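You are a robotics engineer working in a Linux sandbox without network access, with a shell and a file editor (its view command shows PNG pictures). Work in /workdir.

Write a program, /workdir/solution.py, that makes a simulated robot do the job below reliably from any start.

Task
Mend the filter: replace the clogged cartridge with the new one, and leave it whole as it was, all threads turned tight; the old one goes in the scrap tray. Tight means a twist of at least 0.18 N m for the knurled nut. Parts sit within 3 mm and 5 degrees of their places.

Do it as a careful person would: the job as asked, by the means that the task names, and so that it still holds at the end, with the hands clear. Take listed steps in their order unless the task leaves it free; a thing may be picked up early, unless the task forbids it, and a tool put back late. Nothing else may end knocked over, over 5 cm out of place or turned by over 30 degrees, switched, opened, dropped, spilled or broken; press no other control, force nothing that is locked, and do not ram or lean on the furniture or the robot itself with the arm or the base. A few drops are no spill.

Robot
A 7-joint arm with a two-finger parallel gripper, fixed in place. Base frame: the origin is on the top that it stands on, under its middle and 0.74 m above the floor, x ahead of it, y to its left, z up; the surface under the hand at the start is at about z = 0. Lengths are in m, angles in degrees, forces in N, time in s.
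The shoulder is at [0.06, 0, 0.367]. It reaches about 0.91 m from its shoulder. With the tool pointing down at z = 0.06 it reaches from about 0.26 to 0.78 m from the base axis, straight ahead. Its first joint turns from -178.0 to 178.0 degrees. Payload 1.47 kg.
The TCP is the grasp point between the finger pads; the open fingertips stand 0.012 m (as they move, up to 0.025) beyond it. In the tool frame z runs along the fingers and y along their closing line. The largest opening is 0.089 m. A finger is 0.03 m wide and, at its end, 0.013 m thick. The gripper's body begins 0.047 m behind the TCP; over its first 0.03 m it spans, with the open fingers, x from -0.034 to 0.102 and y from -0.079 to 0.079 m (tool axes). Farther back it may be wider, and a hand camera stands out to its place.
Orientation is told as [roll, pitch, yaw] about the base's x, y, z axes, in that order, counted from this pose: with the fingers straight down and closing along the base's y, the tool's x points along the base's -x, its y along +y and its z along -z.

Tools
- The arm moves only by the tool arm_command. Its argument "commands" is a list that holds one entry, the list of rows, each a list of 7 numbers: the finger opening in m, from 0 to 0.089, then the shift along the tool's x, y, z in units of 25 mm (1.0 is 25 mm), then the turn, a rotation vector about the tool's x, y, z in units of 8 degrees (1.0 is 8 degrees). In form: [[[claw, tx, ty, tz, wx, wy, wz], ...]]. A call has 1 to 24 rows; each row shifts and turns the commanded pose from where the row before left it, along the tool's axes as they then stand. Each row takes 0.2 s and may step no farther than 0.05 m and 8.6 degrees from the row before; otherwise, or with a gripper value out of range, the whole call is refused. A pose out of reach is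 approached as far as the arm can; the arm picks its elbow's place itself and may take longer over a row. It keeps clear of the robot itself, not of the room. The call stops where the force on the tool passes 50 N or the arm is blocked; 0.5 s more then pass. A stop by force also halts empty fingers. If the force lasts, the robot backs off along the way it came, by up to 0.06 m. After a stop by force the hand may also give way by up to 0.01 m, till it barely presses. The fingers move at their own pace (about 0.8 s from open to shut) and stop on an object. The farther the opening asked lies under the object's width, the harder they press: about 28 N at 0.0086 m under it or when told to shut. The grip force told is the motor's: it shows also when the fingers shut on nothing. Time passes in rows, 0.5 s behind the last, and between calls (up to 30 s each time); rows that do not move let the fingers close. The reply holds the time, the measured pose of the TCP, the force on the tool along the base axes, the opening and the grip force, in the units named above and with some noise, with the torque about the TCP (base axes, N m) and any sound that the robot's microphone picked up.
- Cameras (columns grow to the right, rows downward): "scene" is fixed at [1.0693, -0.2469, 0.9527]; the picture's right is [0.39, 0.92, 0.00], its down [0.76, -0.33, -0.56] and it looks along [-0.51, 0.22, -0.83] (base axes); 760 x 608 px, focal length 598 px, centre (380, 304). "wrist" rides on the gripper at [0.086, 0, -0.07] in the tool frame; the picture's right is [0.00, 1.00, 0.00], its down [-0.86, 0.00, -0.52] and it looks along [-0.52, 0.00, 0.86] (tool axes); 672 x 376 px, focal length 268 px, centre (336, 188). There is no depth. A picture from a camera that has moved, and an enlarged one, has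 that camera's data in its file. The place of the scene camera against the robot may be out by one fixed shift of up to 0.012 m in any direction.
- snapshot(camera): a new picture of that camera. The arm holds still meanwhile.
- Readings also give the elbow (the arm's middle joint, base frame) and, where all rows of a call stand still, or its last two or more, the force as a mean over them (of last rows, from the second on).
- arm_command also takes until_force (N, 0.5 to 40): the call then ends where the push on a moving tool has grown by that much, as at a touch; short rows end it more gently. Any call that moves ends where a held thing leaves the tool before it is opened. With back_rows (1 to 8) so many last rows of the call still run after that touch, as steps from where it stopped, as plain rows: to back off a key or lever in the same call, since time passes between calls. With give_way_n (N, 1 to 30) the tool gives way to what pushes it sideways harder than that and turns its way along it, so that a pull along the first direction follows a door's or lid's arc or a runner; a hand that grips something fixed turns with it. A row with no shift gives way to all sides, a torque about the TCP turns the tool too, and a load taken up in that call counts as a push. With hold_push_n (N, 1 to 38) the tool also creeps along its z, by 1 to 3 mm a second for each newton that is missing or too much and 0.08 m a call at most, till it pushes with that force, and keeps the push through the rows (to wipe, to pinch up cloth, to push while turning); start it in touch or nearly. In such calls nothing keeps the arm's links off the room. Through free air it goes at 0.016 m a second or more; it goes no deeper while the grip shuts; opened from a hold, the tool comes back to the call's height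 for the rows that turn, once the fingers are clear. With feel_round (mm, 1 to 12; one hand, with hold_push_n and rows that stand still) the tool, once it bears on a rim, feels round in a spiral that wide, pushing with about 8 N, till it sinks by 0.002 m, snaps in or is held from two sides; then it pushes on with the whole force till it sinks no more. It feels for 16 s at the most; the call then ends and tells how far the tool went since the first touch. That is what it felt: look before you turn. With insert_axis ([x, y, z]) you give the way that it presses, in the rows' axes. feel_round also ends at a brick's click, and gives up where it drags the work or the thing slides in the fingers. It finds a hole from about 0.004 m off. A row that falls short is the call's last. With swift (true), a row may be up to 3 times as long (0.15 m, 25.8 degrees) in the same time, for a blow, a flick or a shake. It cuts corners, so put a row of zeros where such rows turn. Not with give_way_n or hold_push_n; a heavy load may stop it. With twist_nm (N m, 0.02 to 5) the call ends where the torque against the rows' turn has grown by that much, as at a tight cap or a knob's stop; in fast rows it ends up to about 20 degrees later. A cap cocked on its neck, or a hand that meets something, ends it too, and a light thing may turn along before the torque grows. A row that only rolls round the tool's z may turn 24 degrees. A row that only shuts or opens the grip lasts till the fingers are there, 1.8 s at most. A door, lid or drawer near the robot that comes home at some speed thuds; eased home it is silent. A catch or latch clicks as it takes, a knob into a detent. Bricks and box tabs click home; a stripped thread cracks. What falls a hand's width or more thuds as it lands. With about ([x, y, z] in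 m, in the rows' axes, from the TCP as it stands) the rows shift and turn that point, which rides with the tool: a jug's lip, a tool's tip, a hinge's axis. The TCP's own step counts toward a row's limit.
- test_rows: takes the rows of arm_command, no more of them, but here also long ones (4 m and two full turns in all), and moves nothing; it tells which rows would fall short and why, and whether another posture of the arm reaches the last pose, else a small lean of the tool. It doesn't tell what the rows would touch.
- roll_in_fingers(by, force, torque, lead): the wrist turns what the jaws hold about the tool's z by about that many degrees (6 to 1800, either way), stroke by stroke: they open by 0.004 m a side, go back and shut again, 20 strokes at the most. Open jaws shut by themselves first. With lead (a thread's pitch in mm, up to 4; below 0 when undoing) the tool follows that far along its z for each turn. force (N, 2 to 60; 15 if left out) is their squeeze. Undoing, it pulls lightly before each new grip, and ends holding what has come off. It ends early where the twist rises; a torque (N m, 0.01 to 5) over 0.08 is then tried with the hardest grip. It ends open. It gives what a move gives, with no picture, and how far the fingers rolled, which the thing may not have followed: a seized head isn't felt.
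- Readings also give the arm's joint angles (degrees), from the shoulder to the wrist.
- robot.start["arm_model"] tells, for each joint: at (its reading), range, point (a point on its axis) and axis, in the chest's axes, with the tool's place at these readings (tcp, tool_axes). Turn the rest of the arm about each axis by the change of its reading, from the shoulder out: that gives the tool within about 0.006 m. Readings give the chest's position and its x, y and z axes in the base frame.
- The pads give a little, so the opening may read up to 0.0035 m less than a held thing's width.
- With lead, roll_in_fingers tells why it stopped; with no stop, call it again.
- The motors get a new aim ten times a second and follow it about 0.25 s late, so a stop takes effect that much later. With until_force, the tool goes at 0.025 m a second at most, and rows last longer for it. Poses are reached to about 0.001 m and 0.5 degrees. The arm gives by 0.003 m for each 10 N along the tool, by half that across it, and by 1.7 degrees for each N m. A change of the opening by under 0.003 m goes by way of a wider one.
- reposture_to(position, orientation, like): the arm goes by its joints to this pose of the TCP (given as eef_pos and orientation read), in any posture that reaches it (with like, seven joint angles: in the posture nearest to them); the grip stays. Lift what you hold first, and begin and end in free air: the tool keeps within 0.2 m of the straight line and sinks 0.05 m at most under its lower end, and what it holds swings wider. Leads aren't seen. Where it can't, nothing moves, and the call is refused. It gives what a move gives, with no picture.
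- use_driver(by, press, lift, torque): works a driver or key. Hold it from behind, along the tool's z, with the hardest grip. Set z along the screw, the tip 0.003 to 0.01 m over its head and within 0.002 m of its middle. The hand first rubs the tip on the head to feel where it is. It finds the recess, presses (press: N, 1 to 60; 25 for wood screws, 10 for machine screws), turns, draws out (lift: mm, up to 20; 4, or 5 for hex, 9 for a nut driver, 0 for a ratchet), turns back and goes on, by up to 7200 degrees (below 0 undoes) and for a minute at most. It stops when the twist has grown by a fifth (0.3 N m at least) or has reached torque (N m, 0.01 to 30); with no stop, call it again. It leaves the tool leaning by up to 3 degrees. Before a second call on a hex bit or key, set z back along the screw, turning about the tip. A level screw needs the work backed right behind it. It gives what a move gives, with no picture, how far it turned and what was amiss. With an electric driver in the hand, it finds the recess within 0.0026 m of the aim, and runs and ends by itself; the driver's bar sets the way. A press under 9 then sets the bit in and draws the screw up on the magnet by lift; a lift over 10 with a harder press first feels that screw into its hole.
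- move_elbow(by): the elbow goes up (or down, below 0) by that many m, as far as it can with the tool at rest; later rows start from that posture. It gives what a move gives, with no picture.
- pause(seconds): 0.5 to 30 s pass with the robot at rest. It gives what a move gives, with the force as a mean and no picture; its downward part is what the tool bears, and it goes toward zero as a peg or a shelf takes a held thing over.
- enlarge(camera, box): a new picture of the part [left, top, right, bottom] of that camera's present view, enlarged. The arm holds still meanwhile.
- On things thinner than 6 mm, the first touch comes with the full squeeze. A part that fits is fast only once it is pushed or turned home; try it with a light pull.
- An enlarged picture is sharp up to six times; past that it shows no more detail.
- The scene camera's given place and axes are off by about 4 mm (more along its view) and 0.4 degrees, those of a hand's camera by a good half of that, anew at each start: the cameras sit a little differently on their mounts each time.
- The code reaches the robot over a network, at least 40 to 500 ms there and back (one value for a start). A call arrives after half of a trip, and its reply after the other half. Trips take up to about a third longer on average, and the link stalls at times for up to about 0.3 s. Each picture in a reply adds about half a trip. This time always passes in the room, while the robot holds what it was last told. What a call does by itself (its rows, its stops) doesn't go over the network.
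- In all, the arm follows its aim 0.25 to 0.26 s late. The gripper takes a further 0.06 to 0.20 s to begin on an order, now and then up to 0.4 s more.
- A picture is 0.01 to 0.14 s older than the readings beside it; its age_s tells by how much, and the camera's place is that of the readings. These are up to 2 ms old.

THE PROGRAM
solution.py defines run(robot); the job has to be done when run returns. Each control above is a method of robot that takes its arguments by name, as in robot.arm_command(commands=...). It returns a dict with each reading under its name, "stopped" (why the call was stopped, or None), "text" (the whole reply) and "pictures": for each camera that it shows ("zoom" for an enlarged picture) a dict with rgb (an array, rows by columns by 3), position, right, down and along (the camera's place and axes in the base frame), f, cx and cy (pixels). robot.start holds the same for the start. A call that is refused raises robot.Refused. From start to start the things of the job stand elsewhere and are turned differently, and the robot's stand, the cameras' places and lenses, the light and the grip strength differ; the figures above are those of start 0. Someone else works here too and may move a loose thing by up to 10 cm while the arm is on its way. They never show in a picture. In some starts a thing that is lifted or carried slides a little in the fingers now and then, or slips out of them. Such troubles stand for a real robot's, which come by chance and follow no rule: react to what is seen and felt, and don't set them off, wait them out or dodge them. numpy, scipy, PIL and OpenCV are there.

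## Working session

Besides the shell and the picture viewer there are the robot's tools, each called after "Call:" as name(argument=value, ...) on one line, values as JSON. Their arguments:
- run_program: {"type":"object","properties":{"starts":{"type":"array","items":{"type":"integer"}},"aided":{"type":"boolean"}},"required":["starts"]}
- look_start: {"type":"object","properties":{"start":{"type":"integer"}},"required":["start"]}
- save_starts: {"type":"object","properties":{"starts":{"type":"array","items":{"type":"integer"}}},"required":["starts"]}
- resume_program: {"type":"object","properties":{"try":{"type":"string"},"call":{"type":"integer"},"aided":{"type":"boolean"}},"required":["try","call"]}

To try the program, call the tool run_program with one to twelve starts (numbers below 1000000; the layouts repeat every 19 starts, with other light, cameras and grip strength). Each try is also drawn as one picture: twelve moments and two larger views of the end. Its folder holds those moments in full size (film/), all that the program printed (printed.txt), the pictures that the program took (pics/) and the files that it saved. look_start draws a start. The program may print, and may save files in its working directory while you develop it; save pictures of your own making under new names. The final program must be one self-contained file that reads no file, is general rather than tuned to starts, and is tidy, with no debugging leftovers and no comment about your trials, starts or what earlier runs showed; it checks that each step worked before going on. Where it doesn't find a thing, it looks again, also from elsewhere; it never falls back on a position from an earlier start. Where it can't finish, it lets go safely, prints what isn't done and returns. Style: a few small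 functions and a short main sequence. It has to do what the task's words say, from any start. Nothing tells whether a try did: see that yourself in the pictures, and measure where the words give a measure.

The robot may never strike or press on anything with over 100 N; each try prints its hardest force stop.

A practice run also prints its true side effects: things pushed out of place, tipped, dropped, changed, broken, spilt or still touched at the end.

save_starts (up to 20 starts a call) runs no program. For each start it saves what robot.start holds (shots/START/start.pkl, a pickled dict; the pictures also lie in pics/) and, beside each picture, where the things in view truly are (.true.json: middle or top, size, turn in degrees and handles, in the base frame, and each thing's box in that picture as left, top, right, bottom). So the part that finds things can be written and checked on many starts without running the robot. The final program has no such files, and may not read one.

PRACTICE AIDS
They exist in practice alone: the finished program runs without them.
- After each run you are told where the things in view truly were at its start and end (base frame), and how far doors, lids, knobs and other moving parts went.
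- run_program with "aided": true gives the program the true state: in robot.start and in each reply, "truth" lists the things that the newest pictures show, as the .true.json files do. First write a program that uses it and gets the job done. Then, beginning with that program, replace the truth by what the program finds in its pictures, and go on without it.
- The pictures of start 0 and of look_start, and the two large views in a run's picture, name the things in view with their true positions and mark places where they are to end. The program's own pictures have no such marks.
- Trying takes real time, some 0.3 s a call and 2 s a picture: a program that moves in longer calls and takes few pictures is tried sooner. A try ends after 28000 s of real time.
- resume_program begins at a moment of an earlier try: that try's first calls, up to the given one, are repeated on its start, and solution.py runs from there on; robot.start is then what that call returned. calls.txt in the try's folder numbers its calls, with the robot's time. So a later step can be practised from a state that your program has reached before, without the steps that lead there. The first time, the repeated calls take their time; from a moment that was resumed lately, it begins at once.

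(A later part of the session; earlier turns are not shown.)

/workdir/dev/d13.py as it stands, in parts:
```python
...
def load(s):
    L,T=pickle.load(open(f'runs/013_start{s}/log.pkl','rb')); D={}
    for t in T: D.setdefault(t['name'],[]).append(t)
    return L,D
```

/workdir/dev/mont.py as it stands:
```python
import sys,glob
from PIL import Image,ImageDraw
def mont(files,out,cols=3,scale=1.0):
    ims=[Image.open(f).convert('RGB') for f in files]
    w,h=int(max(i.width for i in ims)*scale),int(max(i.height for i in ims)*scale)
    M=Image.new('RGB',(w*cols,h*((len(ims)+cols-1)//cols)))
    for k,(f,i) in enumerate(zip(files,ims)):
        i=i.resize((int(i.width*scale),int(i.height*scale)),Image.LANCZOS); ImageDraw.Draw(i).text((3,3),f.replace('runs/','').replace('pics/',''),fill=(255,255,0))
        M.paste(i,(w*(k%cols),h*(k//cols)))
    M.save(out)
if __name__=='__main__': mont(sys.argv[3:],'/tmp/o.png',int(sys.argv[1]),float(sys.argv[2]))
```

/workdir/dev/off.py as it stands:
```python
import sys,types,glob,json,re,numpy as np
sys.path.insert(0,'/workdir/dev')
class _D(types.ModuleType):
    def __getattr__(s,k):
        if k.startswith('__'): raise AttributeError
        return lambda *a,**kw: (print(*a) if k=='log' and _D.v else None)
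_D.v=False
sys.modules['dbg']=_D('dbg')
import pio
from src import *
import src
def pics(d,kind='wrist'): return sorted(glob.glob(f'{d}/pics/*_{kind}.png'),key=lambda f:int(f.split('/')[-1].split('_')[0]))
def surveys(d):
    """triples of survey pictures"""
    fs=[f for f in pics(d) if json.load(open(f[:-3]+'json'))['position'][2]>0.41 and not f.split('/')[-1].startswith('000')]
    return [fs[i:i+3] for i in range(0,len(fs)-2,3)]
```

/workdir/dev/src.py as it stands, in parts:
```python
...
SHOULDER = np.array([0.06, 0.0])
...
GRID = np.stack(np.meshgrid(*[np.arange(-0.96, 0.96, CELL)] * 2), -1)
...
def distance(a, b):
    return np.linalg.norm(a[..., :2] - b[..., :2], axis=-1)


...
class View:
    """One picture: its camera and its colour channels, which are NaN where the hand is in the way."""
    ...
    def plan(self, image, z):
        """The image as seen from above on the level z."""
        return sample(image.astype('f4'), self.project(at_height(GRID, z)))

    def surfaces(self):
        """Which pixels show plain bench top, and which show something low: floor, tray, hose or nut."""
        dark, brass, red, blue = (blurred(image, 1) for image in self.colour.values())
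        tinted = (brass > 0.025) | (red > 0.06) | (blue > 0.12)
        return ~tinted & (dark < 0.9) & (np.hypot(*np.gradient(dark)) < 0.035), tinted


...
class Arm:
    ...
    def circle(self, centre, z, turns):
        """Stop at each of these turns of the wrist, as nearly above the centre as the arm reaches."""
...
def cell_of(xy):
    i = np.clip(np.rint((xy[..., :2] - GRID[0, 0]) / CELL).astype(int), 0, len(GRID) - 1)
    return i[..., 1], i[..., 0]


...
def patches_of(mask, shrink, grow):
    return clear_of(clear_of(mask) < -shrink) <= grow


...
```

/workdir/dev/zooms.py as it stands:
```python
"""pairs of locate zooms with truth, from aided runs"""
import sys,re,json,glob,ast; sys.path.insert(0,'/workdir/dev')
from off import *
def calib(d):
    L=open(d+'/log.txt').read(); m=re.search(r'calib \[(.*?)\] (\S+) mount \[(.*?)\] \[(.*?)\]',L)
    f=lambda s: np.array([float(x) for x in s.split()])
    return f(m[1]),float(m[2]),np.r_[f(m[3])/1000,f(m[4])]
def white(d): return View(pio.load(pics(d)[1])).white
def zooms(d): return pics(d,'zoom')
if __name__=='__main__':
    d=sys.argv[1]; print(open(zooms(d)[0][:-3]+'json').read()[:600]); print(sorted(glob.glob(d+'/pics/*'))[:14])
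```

Call:
run_program(starts=[39,40,41,46,47,48,50,52,53,54,55,56], aided=true)

```text
start 39: the program ran to its end; ended at 1611 s after 606 calls; force stops 0; side effects: none; picture: runs/027_start39/film.png
truly, at the start (base frame, m): new cartridge middle [0.321, 0.238, 0.035], turned 0.0 degrees; filter hood middle [0.41, 0.368, 0.09], turned 45.0 degrees; knurled nut middle [0.365, 0.323, 0.133], turned 45.0 degrees; knurled nut middle [0.455, 0.413, 0.133], turned 45.0 degrees; clogged cartridge middle [0.41, 0.368, 0.065], turned 45.0 degrees; scrap tray top [0.51, 0.541, 0.004], turned 55.0 degrees; leaflet middle [-0.07, 0.417, 0.133], turned 46.0 degrees
truly, at the end (base frame, m): new cartridge middle [0.41, 0.369, 0.065], turned -56.0 degrees; filter hood middle [0.41, 0.369, 0.09], turned 45.0 degrees; knurled nut middle [0.365, 0.323, 0.133], turned 10.0 degrees; knurled nut middle [0.455, 0.413, 0.133], turned -121.0 degrees; clogged cartridge middle [0.504, 0.537, 0.039], turned 60.0 degrees; scrap tray top [0.51, 0.541, 0.004], turned 55.0 degrees; scrap tray middle [0.51, 0.541, 0.018], turned 55.0 degrees
The filter is mended.

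start 40: the program ran to its end; ended at 1714 s after 640 calls; force stops 0; side effects: none; picture: runs/027_start40/film.png
truly, at the start (base frame, m): new cartridge middle [0.731, 0.272, 0.035], turned 35.0 degrees; filter hood middle [0.55, 0.28, 0.09], turned -180.0 degrees; knurled nut middle [0.614, 0.28, 0.133], turned -180.0 degrees; knurled nut middle [0.486, 0.28, 0.133], turned -180.0 degrees; clogged cartridge middle [0.55, 0.28, 0.065], turned -180.0 degrees; scrap tray top [0.288, 0.32, 0.004], turned 165.0 degrees; scrap tray middle [0.288, 0.32, 0.018], turned 165.0 degrees
truly, at the end (base frame, m): new cartridge middle [0.551, 0.281, 0.065], turned 38.0 degrees; filter hood middle [0.551, 0.281, 0.09], turned -180.0 degrees; knurled nut middle [0.614, 0.28, 0.133], turned -9.0 degrees; knurled nut middle [0.486, 0.28, 0.133], turned 81.0 degrees; clogged cartridge middle [0.294, 0.319, 0.039], turned -120.0 degrees; scrap tray top [0.288, 0.32, 0.004], turned 165.0 degrees; scrap tray middle [0.288, 0.32, 0.018], turned 165.0 degrees
880 INSERT hood 0.0056
1192 RETRY the fingers did not get the nut [0.4331 0.3723 0.0276]
Trying again: the fingers did not get the nut.
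The filter is mended.

start 41: the program ran to its end; ended at 1656 s after 596 calls; force stops 0; side effects: none; picture: runs/027_start41/film.png
truly, at the start (base frame, m): new cartridge middle [0.303, 0.066, 0.035], turned 38.0 degrees; filter hood middle [0.45, 0.02, 0.09], turned 0.0 degrees; knurled nut middle [0.386, 0.02, 0.133], turned 0.0 degrees; knurled nut middle [0.514, 0.02, 0.133], turned 0.0 degrees; clogged cartridge middle [0.45, 0.02, 0.065], turned 0.0 degrees; scrap tray top [0.635, 0.057, 0.004], turned 0.0 degrees; leaflet middle [0.274, 0.371, 0.133], turned 4.0 degrees
truly, at the end (base frame, m): new cartridge middle [0.451, 0.019, 0.065], turned 17.0 degrees; filter hood middle [0.45, 0.02, 0.09], turned 0.0 degrees; knurled nut middle [0.386, 0.02, 0.133], turned 65.0 degrees; knurled nut middle [0.514, 0.02, 0.133], turned -102.0 degrees; clogged cartridge middle [0.657, 0.061, 0.039], turned -84.0 degrees; scrap tray top [0.635, 0.057, 0.004], turned 0.0 degrees; scrap tray middle [0.635, 0.057, 0.018], turned 0.0 degrees; leaflet middle [0.274, 0.371, 0.133], turned 4.0 degrees
919 INSERT hood 0.0086
The filter is mended.

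start 46: the program ran to its end; ended at 1830 s after 672 calls; force stops 0; side effects: none; picture: runs/027_start46/film.png
truly, at the start (base frame, m): new cartridge middle [0.253, 0.281, 0.035], turned 178.0 degrees; filter hood middle [0.375, 0.403, 0.09], turned 45.0 degrees; knurled nut middle [0.329, 0.358, 0.133], turned 45.0 degrees; knurled nut middle [0.42, 0.448, 0.133], turned 45.0 degrees; clogged cartridge middle [0.375, 0.403, 0.065], turned 45.0 degrees; scrap tray top [0.509, 0.576, 0.004], turned 45.0 degrees; leaflet middle [-0.082, 0.469, 0.133], turned 41.0 degrees
truly, at the end (base frame, m): new cartridge middle [0.375, 0.404, 0.065], turned -119.0 degrees; filter hood middle [0.375, 0.404, 0.09], turned 45.0 degrees; knurled nut middle [0.05, 0.433, 0.014], turned -4.0 degrees; knurled nut middle [0.42, 0.448, 0.133], turned -18.0 degrees; clogged cartridge middle [0.493, 0.575, 0.039], turned 36.0 degrees; scrap tray top [0.509, 0.576, 0.004], turned 45.0 degrees; leaflet middle [-0.083, 0.469, 0.133], turned 41.0 degrees
1072 INSERT hood 0.0084
1438 RETRY the nut slipped out of the fingers [0.1924 0.4065 0.1986]
Trying again: the nut slipped out of the fingers.
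1497 RETRY the arm does not get to its goal [0.0482 0.4112 0.0982]
Trying again: the arm does not get to its goal.
1537 RETRY the arm does not get to its goal [0.0489 0.4107 0.0978]
Trying again: the arm does not get to its goal.
1578 RETRY the arm does not get to its goal [0.0477 0.4107 0.0966]
Trying again: the arm does not get to its goal.
1617 RETRY the arm does not get to its goal [0.0472 0.4124 0.0976]
Trying again: the arm does not get to its goal.
1659 RETRY the arm does not get to its goal [0.0477 0.41 0.0997]
Trying again: the arm does not get to its goal.
1700 RETRY the arm does not get to its goal [0.0483 0.4116 0.1007]
Trying again: the arm does not get to its goal.
1743 RETRY the arm does not get to its goal [0.0484 0.4122 0.096]
Trying again: the arm does not get to its goal.
1784 RETRY the arm does not get to its goal [0.0499 0.4103 0.0993]
Trying again: the arm does not get to its goal.
1823 RETRY the arm does not get to its goal [0.0487 0.4094 0.1008]
Trying again: the arm does not get to its goal.
Stopped: the nut does not get to its place. Not done: put the nuts on, tighten the nuts

start 47: the program ran to its end; ended at 1689 s after 607 calls; force stops 0; side effects: none; picture: runs/027_start47/film.png
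truly, at the start (base frame, m): new cartridge middle [0.713, 0.205, 0.035], turned -26.0 degrees; filter hood middle [0.55, 0.18, 0.09], turned -180.0 degrees; knurled nut middle [0.614, 0.18, 0.133], turned -180.0 degrees; knurled nut middle [0.486, 0.18, 0.133], turned -180.0 degrees; clogged cartridge middle [0.55, 0.18, 0.065], turned -180.0 degrees; scrap tray top [0.286, 0.225, 0.004], turned -163.0 degrees
truly, at the end (base frame, m): new cartridge middle [0.55, 0.18, 0.065], turned -33.0 degrees; filter hood middle [0.551, 0.181, 0.09], turned 180.0 degrees; knurled nut middle [0.614, 0.18, 0.133], turned -92.0 degrees; knurled nut middle [0.486, 0.18, 0.133], turned 34.0 degrees; clogged cartridge middle [0.283, 0.207, 0.039], turned -157.0 degrees; scrap tray top [0.286, 0.225, 0.004], turned -163.0 degrees; scrap tray middle [0.286, 0.225, 0.018], turned -163.0 degrees
The filter is mended.

start 48: the program ran to its end; ended at 1642 s after 606 calls; force stops 0; side effects: none; picture: runs/027_start48/film.png
truly, at the start (base frame, m): new cartridge middle [0.264, 0.114, 0.035], turned -106.0 degrees; filter hood middle [0.339, 0.297, 0.09], turned 45.0 degrees; knurled nut middle [0.294, 0.252, 0.133], turned 45.0 degrees; knurled nut middle [0.385, 0.342, 0.133], turned 45.0 degrees; clogged cartridge middle [0.339, 0.297, 0.065], turned 45.0 degrees; scrap tray top [0.443, 0.557, 0.004], turned 55.0 degrees; scrap tray middle [0.443, 0.557, 0.018], turned 55.0 degrees
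truly, at the end (base frame, m): new cartridge middle [0.34, 0.297, 0.065], turned -87.0 degrees; filter hood middle [0.339, 0.298, 0.09], turned 45.0 degrees; knurled nut middle [0.294, 0.252, 0.133], turned -35.0 degrees; knurled nut middle [0.385, 0.342, 0.133], turned -98.0 degrees; clogged cartridge middle [0.451, 0.576, 0.039], turned 132.0 degrees; scrap tray top [0.443, 0.558, 0.004], turned 55.0 degrees; scrap tray middle [0.443, 0.558, 0.018], turned 55.0 degrees
530 RETRY the nut slipped out of the fingers [0.1672 0.3485 0.1669]
Trying again: the nut slipped out of the fingers.
The filter is mended.

start 50: the program ran to its end; ended at 2429 s after 835 calls; force stops 0; side effects: none; picture: runs/027_start50/film.png
truly, at the start (base frame, m): new cartridge middle [0.161, 0.362, 0.035], turned -51.0 degrees; filter hood middle [0.339, 0.297, 0.09], turned 45.0 degrees; knurled nut middle [0.294, 0.252, 0.133], turned 45.0 degrees; knurled nut middle [0.385, 0.342, 0.133], turned 45.0 degrees; clogged cartridge middle [0.339, 0.297, 0.065], turned 45.0 degrees; scrap tray top [0.531, 0.407, 0.004], turned 41.0 degrees; leaflet middle [-0.064, 0.449, 0.133], turned 34.0 degrees
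truly, at the end (base frame, m): new cartridge middle [0.339, 0.297, 0.065], turned -45.0 degrees; filter hood middle [0.339, 0.298, 0.09], turned 45.0 degrees; knurled nut middle [0.294, 0.252, 0.133], turned 28.0 degrees; knurled nut middle [0.385, 0.342, 0.133], turned 96.0 degrees; clogged cartridge middle [0.533, 0.409, 0.039], turned 41.0 degrees; scrap tray top [0.531, 0.407, 0.004], turned 41.0 degrees; scrap tray middle [0.531, 0.407, 0.018], turned 41.0 degrees; leaflet middle [-0.067, 0.418, 0.133], turned 29.0 degrees
273 RETRY the nut slipped out of the fingers [0.3841 0.3414 0.1839]
Trying again: the nut slipped out of the fingers.
1171 LANDING hood 0.1704
1313 INSERT hood 0.0074
1390 RETRY the nut slipped out of the fingers [0.4099 0.5039 0.1476]
Trying again: the nut slipped out of the fingers.
1468 RETRY the hand met something on its way [0.3708 0.5371 0.0389]
Trying again: the hand met something on its way.
The filter is mended.

start 52: the program ran to its end; ended at 1198 s after 409 calls; force stops 0; side effects: none; picture: runs/027_start52/film.png
truly, at the start (base frame, m): new cartridge middle [0.128, -0.196, 0.035], turned 133.0 degrees; filter hood middle [0.297, -0.269, 0.09], turned -45.0 degrees; knurled nut middle [0.252, -0.223, 0.133], turned -45.0 degrees; knurled nut middle [0.342, -0.314, 0.133], turned -45.0 degrees; clogged cartridge middle [0.297, -0.269, 0.065], turned -45.0 degrees; scrap tray top [0.423, -0.436, 0.004], turned -29.0 degrees; scrap tray middle [0.423, -0.436, 0.018], turned -29.0 degrees
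truly, at the end (base frame, m): new cartridge middle [0.297, -0.268, 0.065], turned -37.0 degrees; filter hood middle [0.418, -0.305, 0.052], turned -8.0 degrees; knurled nut middle [0.506, -0.3, 0.008], turned 41.0 degrees; knurled nut middle [0.588, -0.359, 0.008], turned -64.0 degrees; clogged cartridge middle [0.43, -0.423, 0.039], turned -37.0 degrees; scrap tray middle [0.422, -0.441, 0.018], turned -26.0 degrees
975 RETRY the hood slipped out of the fingers [0.4231 -0.0847 0.275]
Trying again: the hood slipped out of the fingers.
Stopped: the hood is not to be seen. Not done: put the hood on, put the nuts on, tighten the nuts

start 53: the program ran to its end; ended at 1588 s after 579 calls; force stops 0; side effects: none; picture: runs/027_start53/film.png
truly, at the start (base frame, m): new cartridge middle [0.395, -0.567, 0.035], turned -10.0 degrees; filter hood middle [0.375, -0.403, 0.09], turned 135.0 degrees; knurled nut middle [0.42, -0.448, 0.133], turned 135.0 degrees; knurled nut middle [0.329, -0.358, 0.133], turned 135.0 degrees; clogged cartridge middle [0.375, -0.403, 0.065], turned 135.0 degrees; scrap tray top [0.125, -0.324, 0.004], turned 145.0 degrees; scrap tray middle [0.125, -0.324, 0.018], turned 145.0 degrees
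truly, at the end (base frame, m): new cartridge middle [0.375, -0.404, 0.065], turned 21.0 degrees; filter hood middle [0.375, -0.404, 0.09], turned 135.0 degrees; knurled nut middle [0.42, -0.448, 0.133], turned -2.0 degrees; knurled nut middle [0.329, -0.358, 0.133], turned -33.0 degrees; clogged cartridge middle [0.114, -0.311, 0.039], turned 60.0 degrees; scrap tray middle [0.125, -0.324, 0.018], turned 145.0 degrees; leaflet middle [0.312, -0.811, 0.133], turned 134.0 degrees
861 INSERT hood 0.0081
The filter is mended.

start 54: the program ran to its end; ended at 1670 s after 603 calls; force stops 0; side effects: none; picture: runs/027_start54/film.png
truly, at the start (base frame, m): new cartridge middle [0.038, -0.217, 0.035], turned 17.0 degrees; filter hood middle [0.02, -0.4, 0.09], turned -90.0 degrees; knurled nut middle [0.02, -0.336, 0.133], turned -90.0 degrees; knurled nut middle [0.02, -0.464, 0.133], turned -90.0 degrees; clogged cartridge middle [0.02, -0.4, 0.065], turned -90.0 degrees; scrap tray top [-0.01, -0.655, 0.004], turned -76.0 degrees
truly, at the end (base frame, m): new cartridge middle [0.02, -0.401, 0.065], turned 24.0 degrees; filter hood middle [0.019, -0.4, 0.09], turned -90.0 degrees; knurled nut middle [0.02, -0.336, 0.133], turned -145.0 degrees; knurled nut middle [0.02, -0.464, 0.133], turned 72.0 degrees; clogged cartridge middle [-0.011, -0.66, 0.039], turned -6.0 degrees; scrap tray top [-0.01, -0.656, 0.004], turned -76.0 degrees; scrap tray middle [-0.01, -0.656, 0.018], turned -76.0 degrees
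The filter is mended.

start 55: the program ran to its end; ended at 1645 s after 613 calls; force stops 0; side effects: none; picture: runs/027_start55/film.png
truly, at the start (base frame, m): new cartridge middle [0.491, 0.22, 0.035], turned 15.0 degrees; filter hood middle [0.55, 0.02, 0.09], turned 0.0 degrees; knurled nut middle [0.486, 0.02, 0.133], turned 0.0 degrees; knurled nut middle [0.614, 0.02, 0.133], turned 0.0 degrees; clogged cartridge middle [0.55, 0.02, 0.065], turned 0.0 degrees; scrap tray top [0.844, 0.045, 0.004], turned 31.0 degrees
truly, at the end (base frame, m): new cartridge middle [0.551, 0.02, 0.065], turned 8.0 degrees; filter hood middle [0.55, 0.021, 0.09], turned 0.0 degrees; knurled nut middle [0.486, 0.02, 0.133], turned -137.0 degrees; knurled nut middle [0.614, 0.02, 0.133], turned -36.0 degrees; clogged cartridge middle [0.855, 0.057, 0.039], turned -25.0 degrees; scrap tray top [0.844, 0.045, 0.004], turned 31.0 degrees; scrap tray middle [0.844, 0.045, 0.018], turned 31.0 degrees
910 INSERT hood 0.0052
The filter is mended.

start 56: the program ran to its end; ended at 1734 s after 569 calls; force stops 0; side effects: none; picture: runs/027_start56/film.png
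truly, at the start (base frame, m): new cartridge middle [0.37, 0.078, 0.035], turned 80.0 degrees; filter hood middle [0.55, 0.02, 0.09], turned 0.0 degrees; knurled nut middle [0.486, 0.02, 0.133], turned 0.0 degrees; knurled nut middle [0.614, 0.02, 0.133], turned 0.0 degrees; clogged cartridge middle [0.55, 0.02, 0.065], turned 0.0 degrees; scrap tray top [0.823, 0.085, 0.004], turned -35.0 degrees
truly, at the end (base frame, m): new cartridge middle [0.55, 0.02, 0.065], turned 45.0 degrees; filter hood middle [0.551, 0.021, 0.09], turned 0.0 degrees; knurled nut middle [0.486, 0.02, 0.133], turned 160.0 degrees; knurled nut middle [0.614, 0.02, 0.133], turned -159.0 degrees; clogged cartridge middle [0.831, 0.072, 0.039], turned 45.0 degrees; leaflet middle [0.268, 0.339, 0.133], turned -2.0 degrees; scrap tray middle [0.823, 0.085, 0.018], turned -35.0 degrees
The filter is mended.
```

```bash
cd /workdir && F='  fit|height|undo|pleats|collar|tray\?|elbow'; echo 46; grep -vE "$F" runs/027_start46/log.txt | awk '$1>1400 && $1<1545' | cut -c1-220; echo 50;  grep -vE "$F" runs/027_start50/log.txt | awk '$1>1040 && $1<1560' | cut -c1-220
```

```text
46
1437.6 SOUND ['heard: thud']
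1437.6 !! RETRY the nut slipped out of the fingers [0.1924 0.4065 0.1986]
1437.6 trace bring > take > pick > rise > glide > move > <genexpr> > send
1440.8 guess nut [0.1909 0.4073 0.0162] tilt 0 score None
1459.3 guess nut [0.42 0.447 0.144] tilt 0 score 0.0977
1459.3 guess nut [0.048 0.423 0.014] tilt 90 score 0.0736
1470.8 found nut [0.0498 0.4322 0.0144] tilt 90 yaw -92.3
1470.8    truth nut tcp [0.0465 0.4318 0.2506] true [('knu', [0.05, 0.433, 0.014], -4.0, 90), ('knu', [0.42, 0.448, 0.133], -18.0, 0)]
1483.5   way066 nut room -0.069 -0.006 wrist 0.2215 turn 3.85
1483.5 pick nut lean -30 turn -3.714
1495.4 short [0.0489 0.4109 0.0874] [0.0482 0.4112 0.0993]
1496.4 short [0.0489 0.4109 0.0874] [0.0482 0.4112 0.0982]
1497.4 short [0.0489 0.4109 0.0874] [0.0482 0.4112 0.0982]
1497.4 !! RETRY the arm does not get to its goal [0.0482 0.4112 0.0982]
1497.4 trace bring > take > pick > lower > glide > move
1502.0 guess nut [0.0495 0.4242 0.0144] tilt 90 score None
1511.0 found nut [0.05 0.4322 0.0147] tilt 90 yaw -94.78
1511.0    truth nut tcp [0.0507 0.4322 0.249] true [('knu', [0.05, 0.433, 0.014], -4.0, 90), ('knu', [0.42, 0.448, 0.133], -18.0, 0)]
1522.1   way069 nut room -0.072 -0.006 wrist 0.2222 turn 6.396
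1522.1 pick nut lean -30 turn -6.222
1534.4 short [0.0484 0.4109 0.0877] [0.0489 0.4107 0.0978]
1535.6 short [0.0484 0.4109 0.0877] [0.0489 0.4107 0.0978]
1536.7 short [0.0484 0.4109 0.0877] [0.0489 0.4107 0.0978]
1536.7 !! RETRY the arm does not get to its goal [0.0489 0.4107 0.0978]
1536.7 trace bring > take > pick > lower > glide > move
1541.4 guess nut [0.0493 0.4242 0.0147] tilt 90 score None
50
1049.6   way041 new cartridge room 0.0192 1 wrist 0.376 turn 35.22
1049.6 pick new cartridge lean 0 turn -35.22
1084.3 hold new cartridge [-0.3218 0.3859 4.436] [0.1917 -0.0624 -0] 1.012
1084.3    in hand new cartridge tcp [0.3392 0.2949 0.2434] true [('new', [0.339, 0.295, 0.204], -46.0, 0), ('clo', [0.533, 0.409, 0.039], 41.0, 0)]
1091.8 hold new cartridge [-0.3694 0.318 4.07] [0.2135 -0.181 -0.0002] 0.8471
1091.8    in hand new cartridge tcp [0.3396 0.2988 0.1249] true [('new', [0.339, 0.299, 0.086], -45.0, 0), ('clo', [0.533, 0.409, 0.039], 41.0, 0)]
1102.0 touch new cartridge 0.53 [-0.2874 1.137]
1108.8 guess new cartridge [0.3397 0.2968 0.1] tilt 0 score None
1116.2 found new cartridge [0.3394 0.2969 0.0651] tilt 0 yaw -134.7
1116.2    truth new cartridge tcp [0.3393 0.2966 0.2496] true [('new', [0.339, 0.297, 0.065], -45.0, 0), ('clo', [0.533, 0.409, 0.039], 41.0, 0)]
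1116.2 ===== put_the_hood_on
1118.9 guess hood [0.3496 0.588 0.095] tilt 0 score None
1126.8 found hood [0.3497 0.5878 0.0475] tilt 0 yaw -203.3
1126.8    truth hood tcp [0.3472 0.5818 0.25] true [('fil', [0.349, 0.588, 0.06], -113.0, 0)]
1137.5   way047 hood room 0.0096 1 wrist 0.6586 turn 86.83
1137.5 pick hood lean -10 turn -87.07
1165.8   way049 hood room 0.006 1 wrist 0.6429 turn 0
1165.8 place hood [0.108 0.6 0.095] tilt 0 turn 0
1170.7 landing 334 239
1170.7 !! LANDING hood 0.1704
1216.6   way050 hood room -0.0066 1 wrist 0.6706 turn 69.77
1216.6 place hood [0.324 0.6 0.095] tilt 0 turn -70
1222.4 landing 345 0
1235.8 set down hood 0.0001
1242.4 guess hood [0.324 0.6 0.095] tilt 0 score None
1249.1 found hood [0.3239 0.5997 0.0475] tilt 0 yaw -184
1249.1    truth hood tcp [0.3205 0.5948 0.251] true [('fil', [0.324, 0.6, 0.06], -94.0, 0)]
1259.9   way052 hood room 0.0042 1 wrist 0.6552 turn 70.2
1259.9 pick hood lean 0 turn -70.2
1294.3 hold hood [-2.688 -0.1656 32.8] [0.035 -1.14 -1.187] 0.9504
1294.3    in hand hood tcp [0.3419 0.2975 0.2933] true [('fil', [0.343, 0.296, 0.226], 46.0, 0)]
1300.3 hold hood [-2.774 0.0464 32.74] [0.0349 -1.242 -1.116] 0.9083
1300.3    in hand hood tcp [0.3382 0.2985 0.1938] true [('fil', [0.339, 0.298, 0.126], 45.0, 1)]
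1311.2 touch hood 8.107 [-0.8987 0.0774]
1313.1 push hood 7.407 [-0.1987 0.3774]
1313.1 !! INSERT hood 0.0074
1317.4 hold hood [-2.889 0.0656 32.5] [-0.482 -1.519 -1.034] 0.8934
1317.4    in hand hood tcp [0.3375 0.2986 0.1938] true [('fil', [0.339, 0.298, 0.126], 45.0, 1)]
1325.4 touch hood -0.1682 [0.3811 0.5134]
1331.6 guess hood [0.3397 0.2968 0.125] tilt 0 score None
1338.4 found hood [0.3396 0.2978 0.0773] tilt 0 yaw -44.8
1338.4    truth hood tcp [0.3396 0.2972 0.2498] true [('fil', [0.339, 0.298, 0.09], 45.0, 0)]
1338.4 ===== put_the_nuts_on
1341.1 guess nut [0.4081 0.5028 0.0161] tilt 0 score None
1348.6 found nut [0.4081 0.5029 0.0081] tilt 0 yaw -122.5
1348.6    truth nut tcp [0.4091 0.5033 0.2501] true [('knu', [0.337, 0.505, 0.008], 49.0, 0), ('knu', [0.408, 0.503, 0.008], -49.0, 0)]
1359.2   way059 nut room 0.0521 0.021 wrist 0.6116 turn 17.83
1359.2 pick nut lean 0 turn -17.83
1389.7 stop: stopped in row 8: the held thing left the tool; the commanded pose is now the measured one [0.4099, 0.5039, 0.1476] [0.5, 1.3, 0.9]
1389.7 !! RETRY the nut slipped out of the fingers [0.4099 0.5039 0.1476]
1389.7 trace bring > take > pick > rise > glide > move > <genexpr> > send
1395.0 guess nut [0.4081 0.5029 0.0161] tilt 0 score None
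1415.4 guess nut [0.36 0.543 0.014] tilt 0 score 0.0499
1429.0 found nut [0.3596 0.5436 0.0081] tilt 180 yaw 0
1429.0    truth nut tcp [0.36 0.5425 0.2499] true [('knu', [0.337, 0.505, 0.008], 49.0, 0), ('knu', [0.359, 0.544, 0.008], 152.0, 180)]
1439.7   way065 nut room 0.0432 -0.0042 wrist 0.6324 turn 85.14
1439.7 pick nut lean -120 turn 83.86
1467.9 MET [0.3704 0.5361 0.0268] [0.3708 0.5371 0.0389] {'until_force': 6}
1467.9 !! RETRY the hand met something on its way [0.3708 0.5371 0.0389]
1467.9 trace bring > take > pick > lower > glide
1474.0 guess nut [0.3596 0.5436 0.0001] tilt 180 score None
1482.3 found nut [0.3595 0.5437 0.0083] tilt 180 yaw -180.2
1482.3    truth nut tcp [0.3584 0.5434 0.2495] true [('knu', [0.33, 0.493, 0.008], 48.0, 0), ('knu', [0.359, 0.544, 0.008], 152.0, 180)]
1492.9   way068 nut room 0.0432 0.003 wrist 0.5965 turn 74.9
1492.9 pick nut lean -120 turn 73.67
1530.7   way070 nut room 0.0437 0.003 wrist 0.6906 turn 29.47
1530.7 place nut [0.3933 0.4617 0.014] tilt 90 turn -30.8
1536.3 landing 235 0
1550.2 set down nut 0.0012
1558.4 guess nut [0.3933 0.4617 0.014] tilt 90 score None
```

```bash
cd /workdir && python3 dev/mont.py 5 0.8 runs/027_start46/fit066_map.jpg runs/027_start50/fit047_map.jpg runs/027_start50/fit049_map.jpg runs/027_start50/fit050_map.jpg runs/027_start50/fit065_map.jpg; cp /tmp/o.png /tmp/o1.png; ls runs/027_start50/film runs/027_start46/film | head -40
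```

```text
runs/027_start46/film:
00_0s.png
01_28s.png
02_57s.png
03_143s.png
04_317s.png
05_397s.png
06_640s.png
07_794s.png
08_992s.png
09_1162s.png
10_1518s.png
11_1830s.png

runs/027_start50/film:
00_0s.png
01_28s.png
02_72s.png
03_236s.png
04_306s.png
05_487s.png
06_833s.png
07_1034s.png
08_1275s.png
09_1573s.png
10_2181s.png
11_2429s.png
```

View /tmp/o1.png

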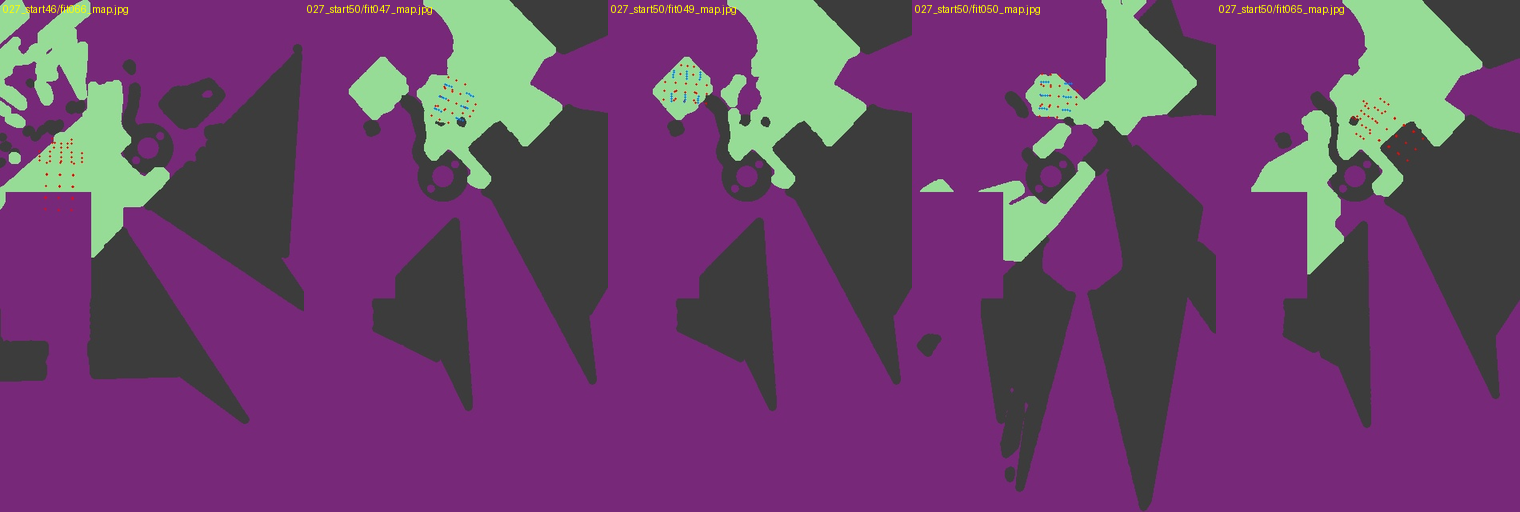

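View /workdir/runs/027_start50/film.png

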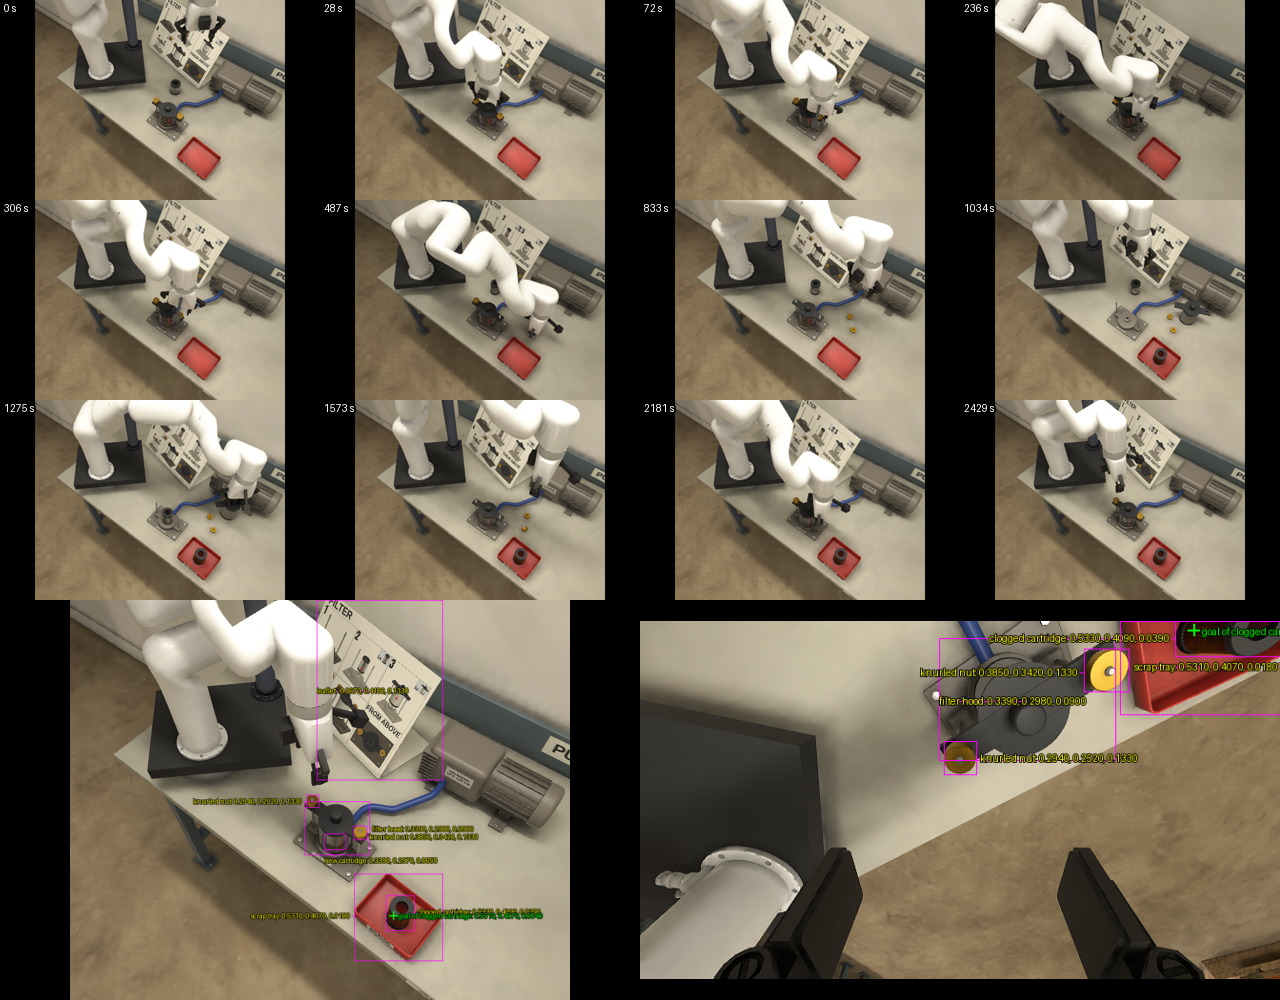

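```bash
cd /workdir && F='height|undo|pleats|collar|tray\?|elbow'; grep -vE "$F" runs/027_start52/log.txt | awk '$1>930' | cut -c1-200 | head -50; grep -h elbow runs/027*/log.txt | awk '{s=$3<0?-$3:$3; if(s>m)m=s; n++} END{print n,m}'; grep -h -E "touch hood|push hood|feel hood" runs/027*/log.txt | cut -c1-80
```

```text
 933.0   fit045 new cartridge 2 [-0.1859 0.9089 0.7291] tilt 0.1 share 0.98
 933.0 found new cartridge [0.2964 -0.2677 0.0657] tilt 0 yaw -219.9
 933.0    truth new cartridge tcp [0.2969 -0.2694 0.2486] true [('new', [0.297, -0.268, 0.065], -37.0, 0), ('clo', [0.431, -0.419, 0.039], -39.0, 0)]
 933.0 ===== put_the_hood_on
 935.2 guess hood [0.4196 -0.0833 0.095] tilt 0 score None
 942.0   fit046 hood 2 [0.0864 -0.2019 -0.0395] tilt 0.2 share 0.98
 942.0 found hood [0.4198 -0.0834 0.0475] tilt 0 yaw -233.5
 942.0    truth hood tcp [0.4182 -0.0852 0.25] true [('fil', [0.42, -0.083, 0.06], 36.0, 0)]
 951.3   way047 hood room 0.042 1 wrist 0.3693 turn 40.47
 951.3 pick hood lean 0 turn -40.47
 958.0   fit048 hood 1 [0.0055 -0.1995 -0.2108] tilt 0.0 share 0.88
 974.6 stop: stopped in row 9: the held thing left the tool; the commanded pose is now the measured one [0.4231, -0.0847, 0.275] [0.3, -0.2, 1.7]
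 974.6 !! RETRY the hood slipped out of the fingers [0.4231 -0.0847 0.275]
 974.6 trace bring > take > pick > rise > glide > move > <genexpr> > send
 977.6 guess hood [0.4198 -0.0834 0.095] tilt 0 score None
 983.5   fit049 hood 2 [-1.732 2.48 8.107] tilt 8.4 share 0.03
 983.5   fit050 hood 2 [-1.732 2.48 8.107] tilt 8.4 share 0.03
1164.2 trace run > put_the_hood_on > put_in > bring > find
225 0.1512
 875.3 touch hood 0.1183 [0.2197 0.3125]
 878.6 touch hood 5.459 [0.8232 0.352]
 880.2 push hood 5.559 [0.7232 0.552]
 892.7 touch hood -0.5481 [0.9571 -0.0992]
 917.7 touch hood 8.597 [0.7806 0.6671]
 919.2 push hood 8.597 [1.081 0.6671]
 933.5 touch hood 0.0738 [0.0314 -0.0473]
1069.8 touch hood 8.393 [-0.6946 0.0287]
1071.6 push hood 8.393 [-0.1946 0.6287]
1089.0 touch hood -0.1936 [0.3651 -0.0535]
 926.3 touch hood 0.4907 [0.9156 0.0894]
 865.4 touch hood 0.6075 [-0.4644 0.2418]
1311.2 touch hood 8.107 [-0.8987 0.0774]
1313.1 push hood 7.407 [-0.1987 0.3774]
1325.4 touch hood -0.1682 [0.3811 0.5134]
 859.4 touch hood 8.446 [-0.1788 -0.5164]
 861.0 push hood 8.146 [-0.3788 -0.3164]
 874.1 touch hood -0.0467 [-0.2095 -0.343]
 881.4 touch hood 0.0541 [0.13 -0.2874]
 907.3 touch hood 8.553 [-0.0047 0.4006]
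 909.6 push hood 5.153 [0.2953 0.4006]
 924.4 touch hood -0.2691 [0.0334 0.3615]
 937.1 touch hood -0.8005 [0.2702 0.7788]
```

View /workdir/runs/027_start52/film.png

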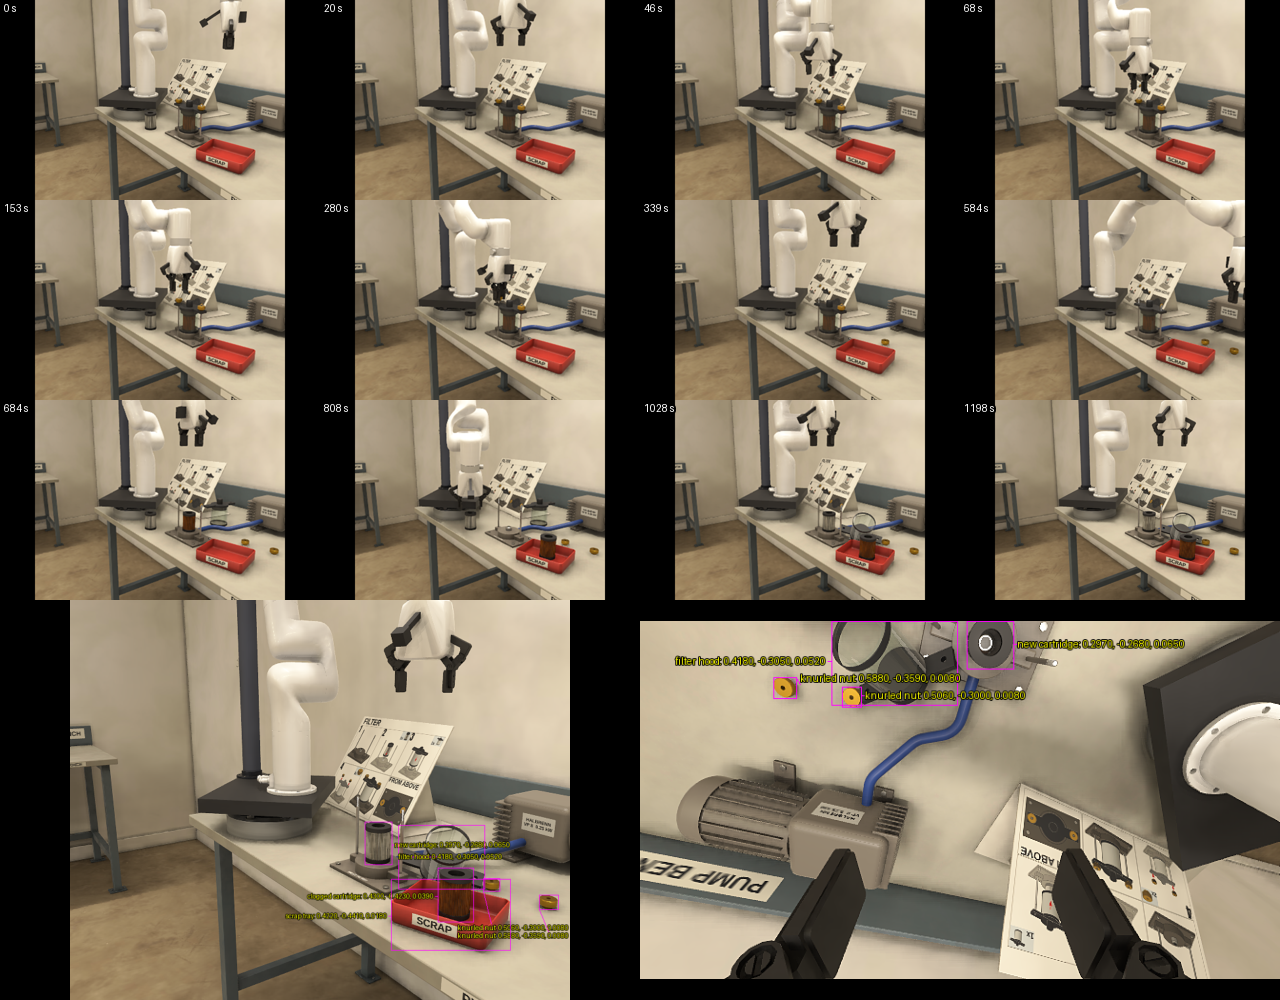

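```bash
cd /workdir && grep -vE "height|undo|pleats|collar|tray\?" runs/027_start40/log.txt | awk '$1>1140 && $1<1240' | cut -c1-200; cat > dev/t16.py <<'EOF'
"""union of bare maps of all surveys of a run: old seeding (red where only old) vs filter seeding"""
from zooms import *
def bare_of(views,seed):
    bare=False
    for view in views:
        plain=view.plan(view.surfaces()[0],0)>0.9
        patches=cv2.connectedComponents(plain.astype('u1'),connectivity=4)[1]
        bare=bare|patches_of(plain&np.isin(patches,patches[seed]),0.02,0.02)
    return bare
ims=[]
for d in sys.argv[1:]:
    hp,yaw,mount=calib(d); w=white(d); A=B=np.zeros(GRID.shape[:2]); lost=[]
    for S in surveys(d):
        V=[View(pio.load(f),w,mount) for f in S]; c=(V[0].p+V[2].p)/2
        a=bare_of(V,distance(GRID,c)<0.12); b=bare_of(V,distance(GRID,hp)<0.13); A=A+a; B=B+b
        near=distance(GRID,c)<0.1; lost.append('%.0f'%(100*(a&~b&near).sum()/max(1,(a&near).sum())))
    im=np.dstack([(A>0)*0+np.minimum(B,4)*40,(B>0)*(100+np.minimum(B,5)*30),((A>0)&(B==0))*255]).astype('u1')
    i,j=cell_of(hp); cv2.circle(im,(int(j),int(i)),10,(255,255,255),1); i,j=cell_of(SHOULDER); cv2.circle(im,(int(j),int(i)),4,(0,255,255),-1)
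    im=im[::-1,200:].copy(); cv2.putText(im,d[-11:],(5,15),0,.5,(255,255,255)); cv2.imwrite('/tmp/m_%s.png'%d[-2:],im); print(d[-2:],*lost)
EOF
cd dev; export OMP_NUM_THREADS=1; (python3 t16.py ../runs/027_start{39,40,41,46,47,48} > /tmp/a.txt &  python3 t16.py ../runs/027_start{50,52,53,54,55,56} > /tmp/b.txt; wait); cat /tmp/a.txt /tmp/b.txt; python3 mont.py 6 0.7 /tmp/m_*.png
```

```text
1145.3 down 920  [0.1851 -0.0328 11.5] [('fil', 0.09, -180.0, 0), ('knu', 0.133, 116.0, 0)]
1149.8 guess nut [0.4332 0.3728 0.0164] tilt 0 score None
1157.3   fit059 nut 2 [-0.0467 -0.0806 -0.2421] tilt 0.7 share 0.94
1157.3 found nut [0.4333 0.3727 0.0082] tilt 0 yaw -84.58
1157.3    truth nut tcp [0.4319 0.3726 0.248] true [('knu', [0.614, 0.28, 0.133], 116.0, 0), ('knu', [0.433, 0.372, 0.008], 120.0, 0)]
1166.3   way060 nut room 0.0132 0.024 wrist 0.5275 turn 60.46
1166.3 pick nut lean 0 turn 60.46
1178.0   fit061 nut 1 [0.0083 -0.2286 -0.3573] tilt 0.0 share 1.00
1192.1 BADGRIP nut 0
1192.1 !! RETRY the fingers did not get the nut [0.4331 0.3723 0.0276]
1192.1 trace bring > take > pick > grip
1198.8 guess nut [0.4333 0.3727 0.0162] tilt 0 score None
1204.6   fit062 nut 2 [0 0 0] tilt 0.0 share 0.00
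1204.6   fit063 nut 2 [0 0 0] tilt 0.0 share 0.00
1214.1 guess nut [0.417 0.273 0.022] tilt 0 score 0.0892
1224.0   fit064 nut 2 [-0.2035 1.033 -5.362] tilt 0.8 share 0.95
1224.0 found nut [0.4169 0.2739 0.0086] tilt 0 yaw -0.1346
1224.0    truth nut tcp [0.4174 0.2741 0.2504] true [('knu', [0.614, 0.28, 0.133], 116.0, 0), ('knu', [0.417, 0.273, 0.008], 120.0, 0)]
1233.1   way065 nut room 0.003 0.0084 wrist 0.4499 turn 2.354
1233.1 pick nut lean 0 turn 2.354
39 0 0 0 0 0 0 0 0 0 0 0
40 0 0 0 0 0 0 0 0 3 0 0 0 0
41 0 0 0 0 0 0 0 0 0 0 0
46 0 0 0 0 0 0 0 0 0 0 0 0 2 2 2 1 2 1 1 2 1
47 0 0 0 0 0 0 0 0 0 0 0
48 0 0 0 0 0 0 0 0 0 1 0 0
50 0 0 0 0 0 0 0 0 0 0 0 0 0 13 0 0 0 0 0 0 0
52 0 0 0 0 0 0 0 0 0 0 0 0 0 0 0
53 0 0 0 0 0 15 0 0 42 0 0
54 0 0 0 0 0 0 0 0 0 0 0
55 0 0 0 0 0 0 0 0 0 0 0
56 0 0 0 0 0 4 0 0 5 0 0
```

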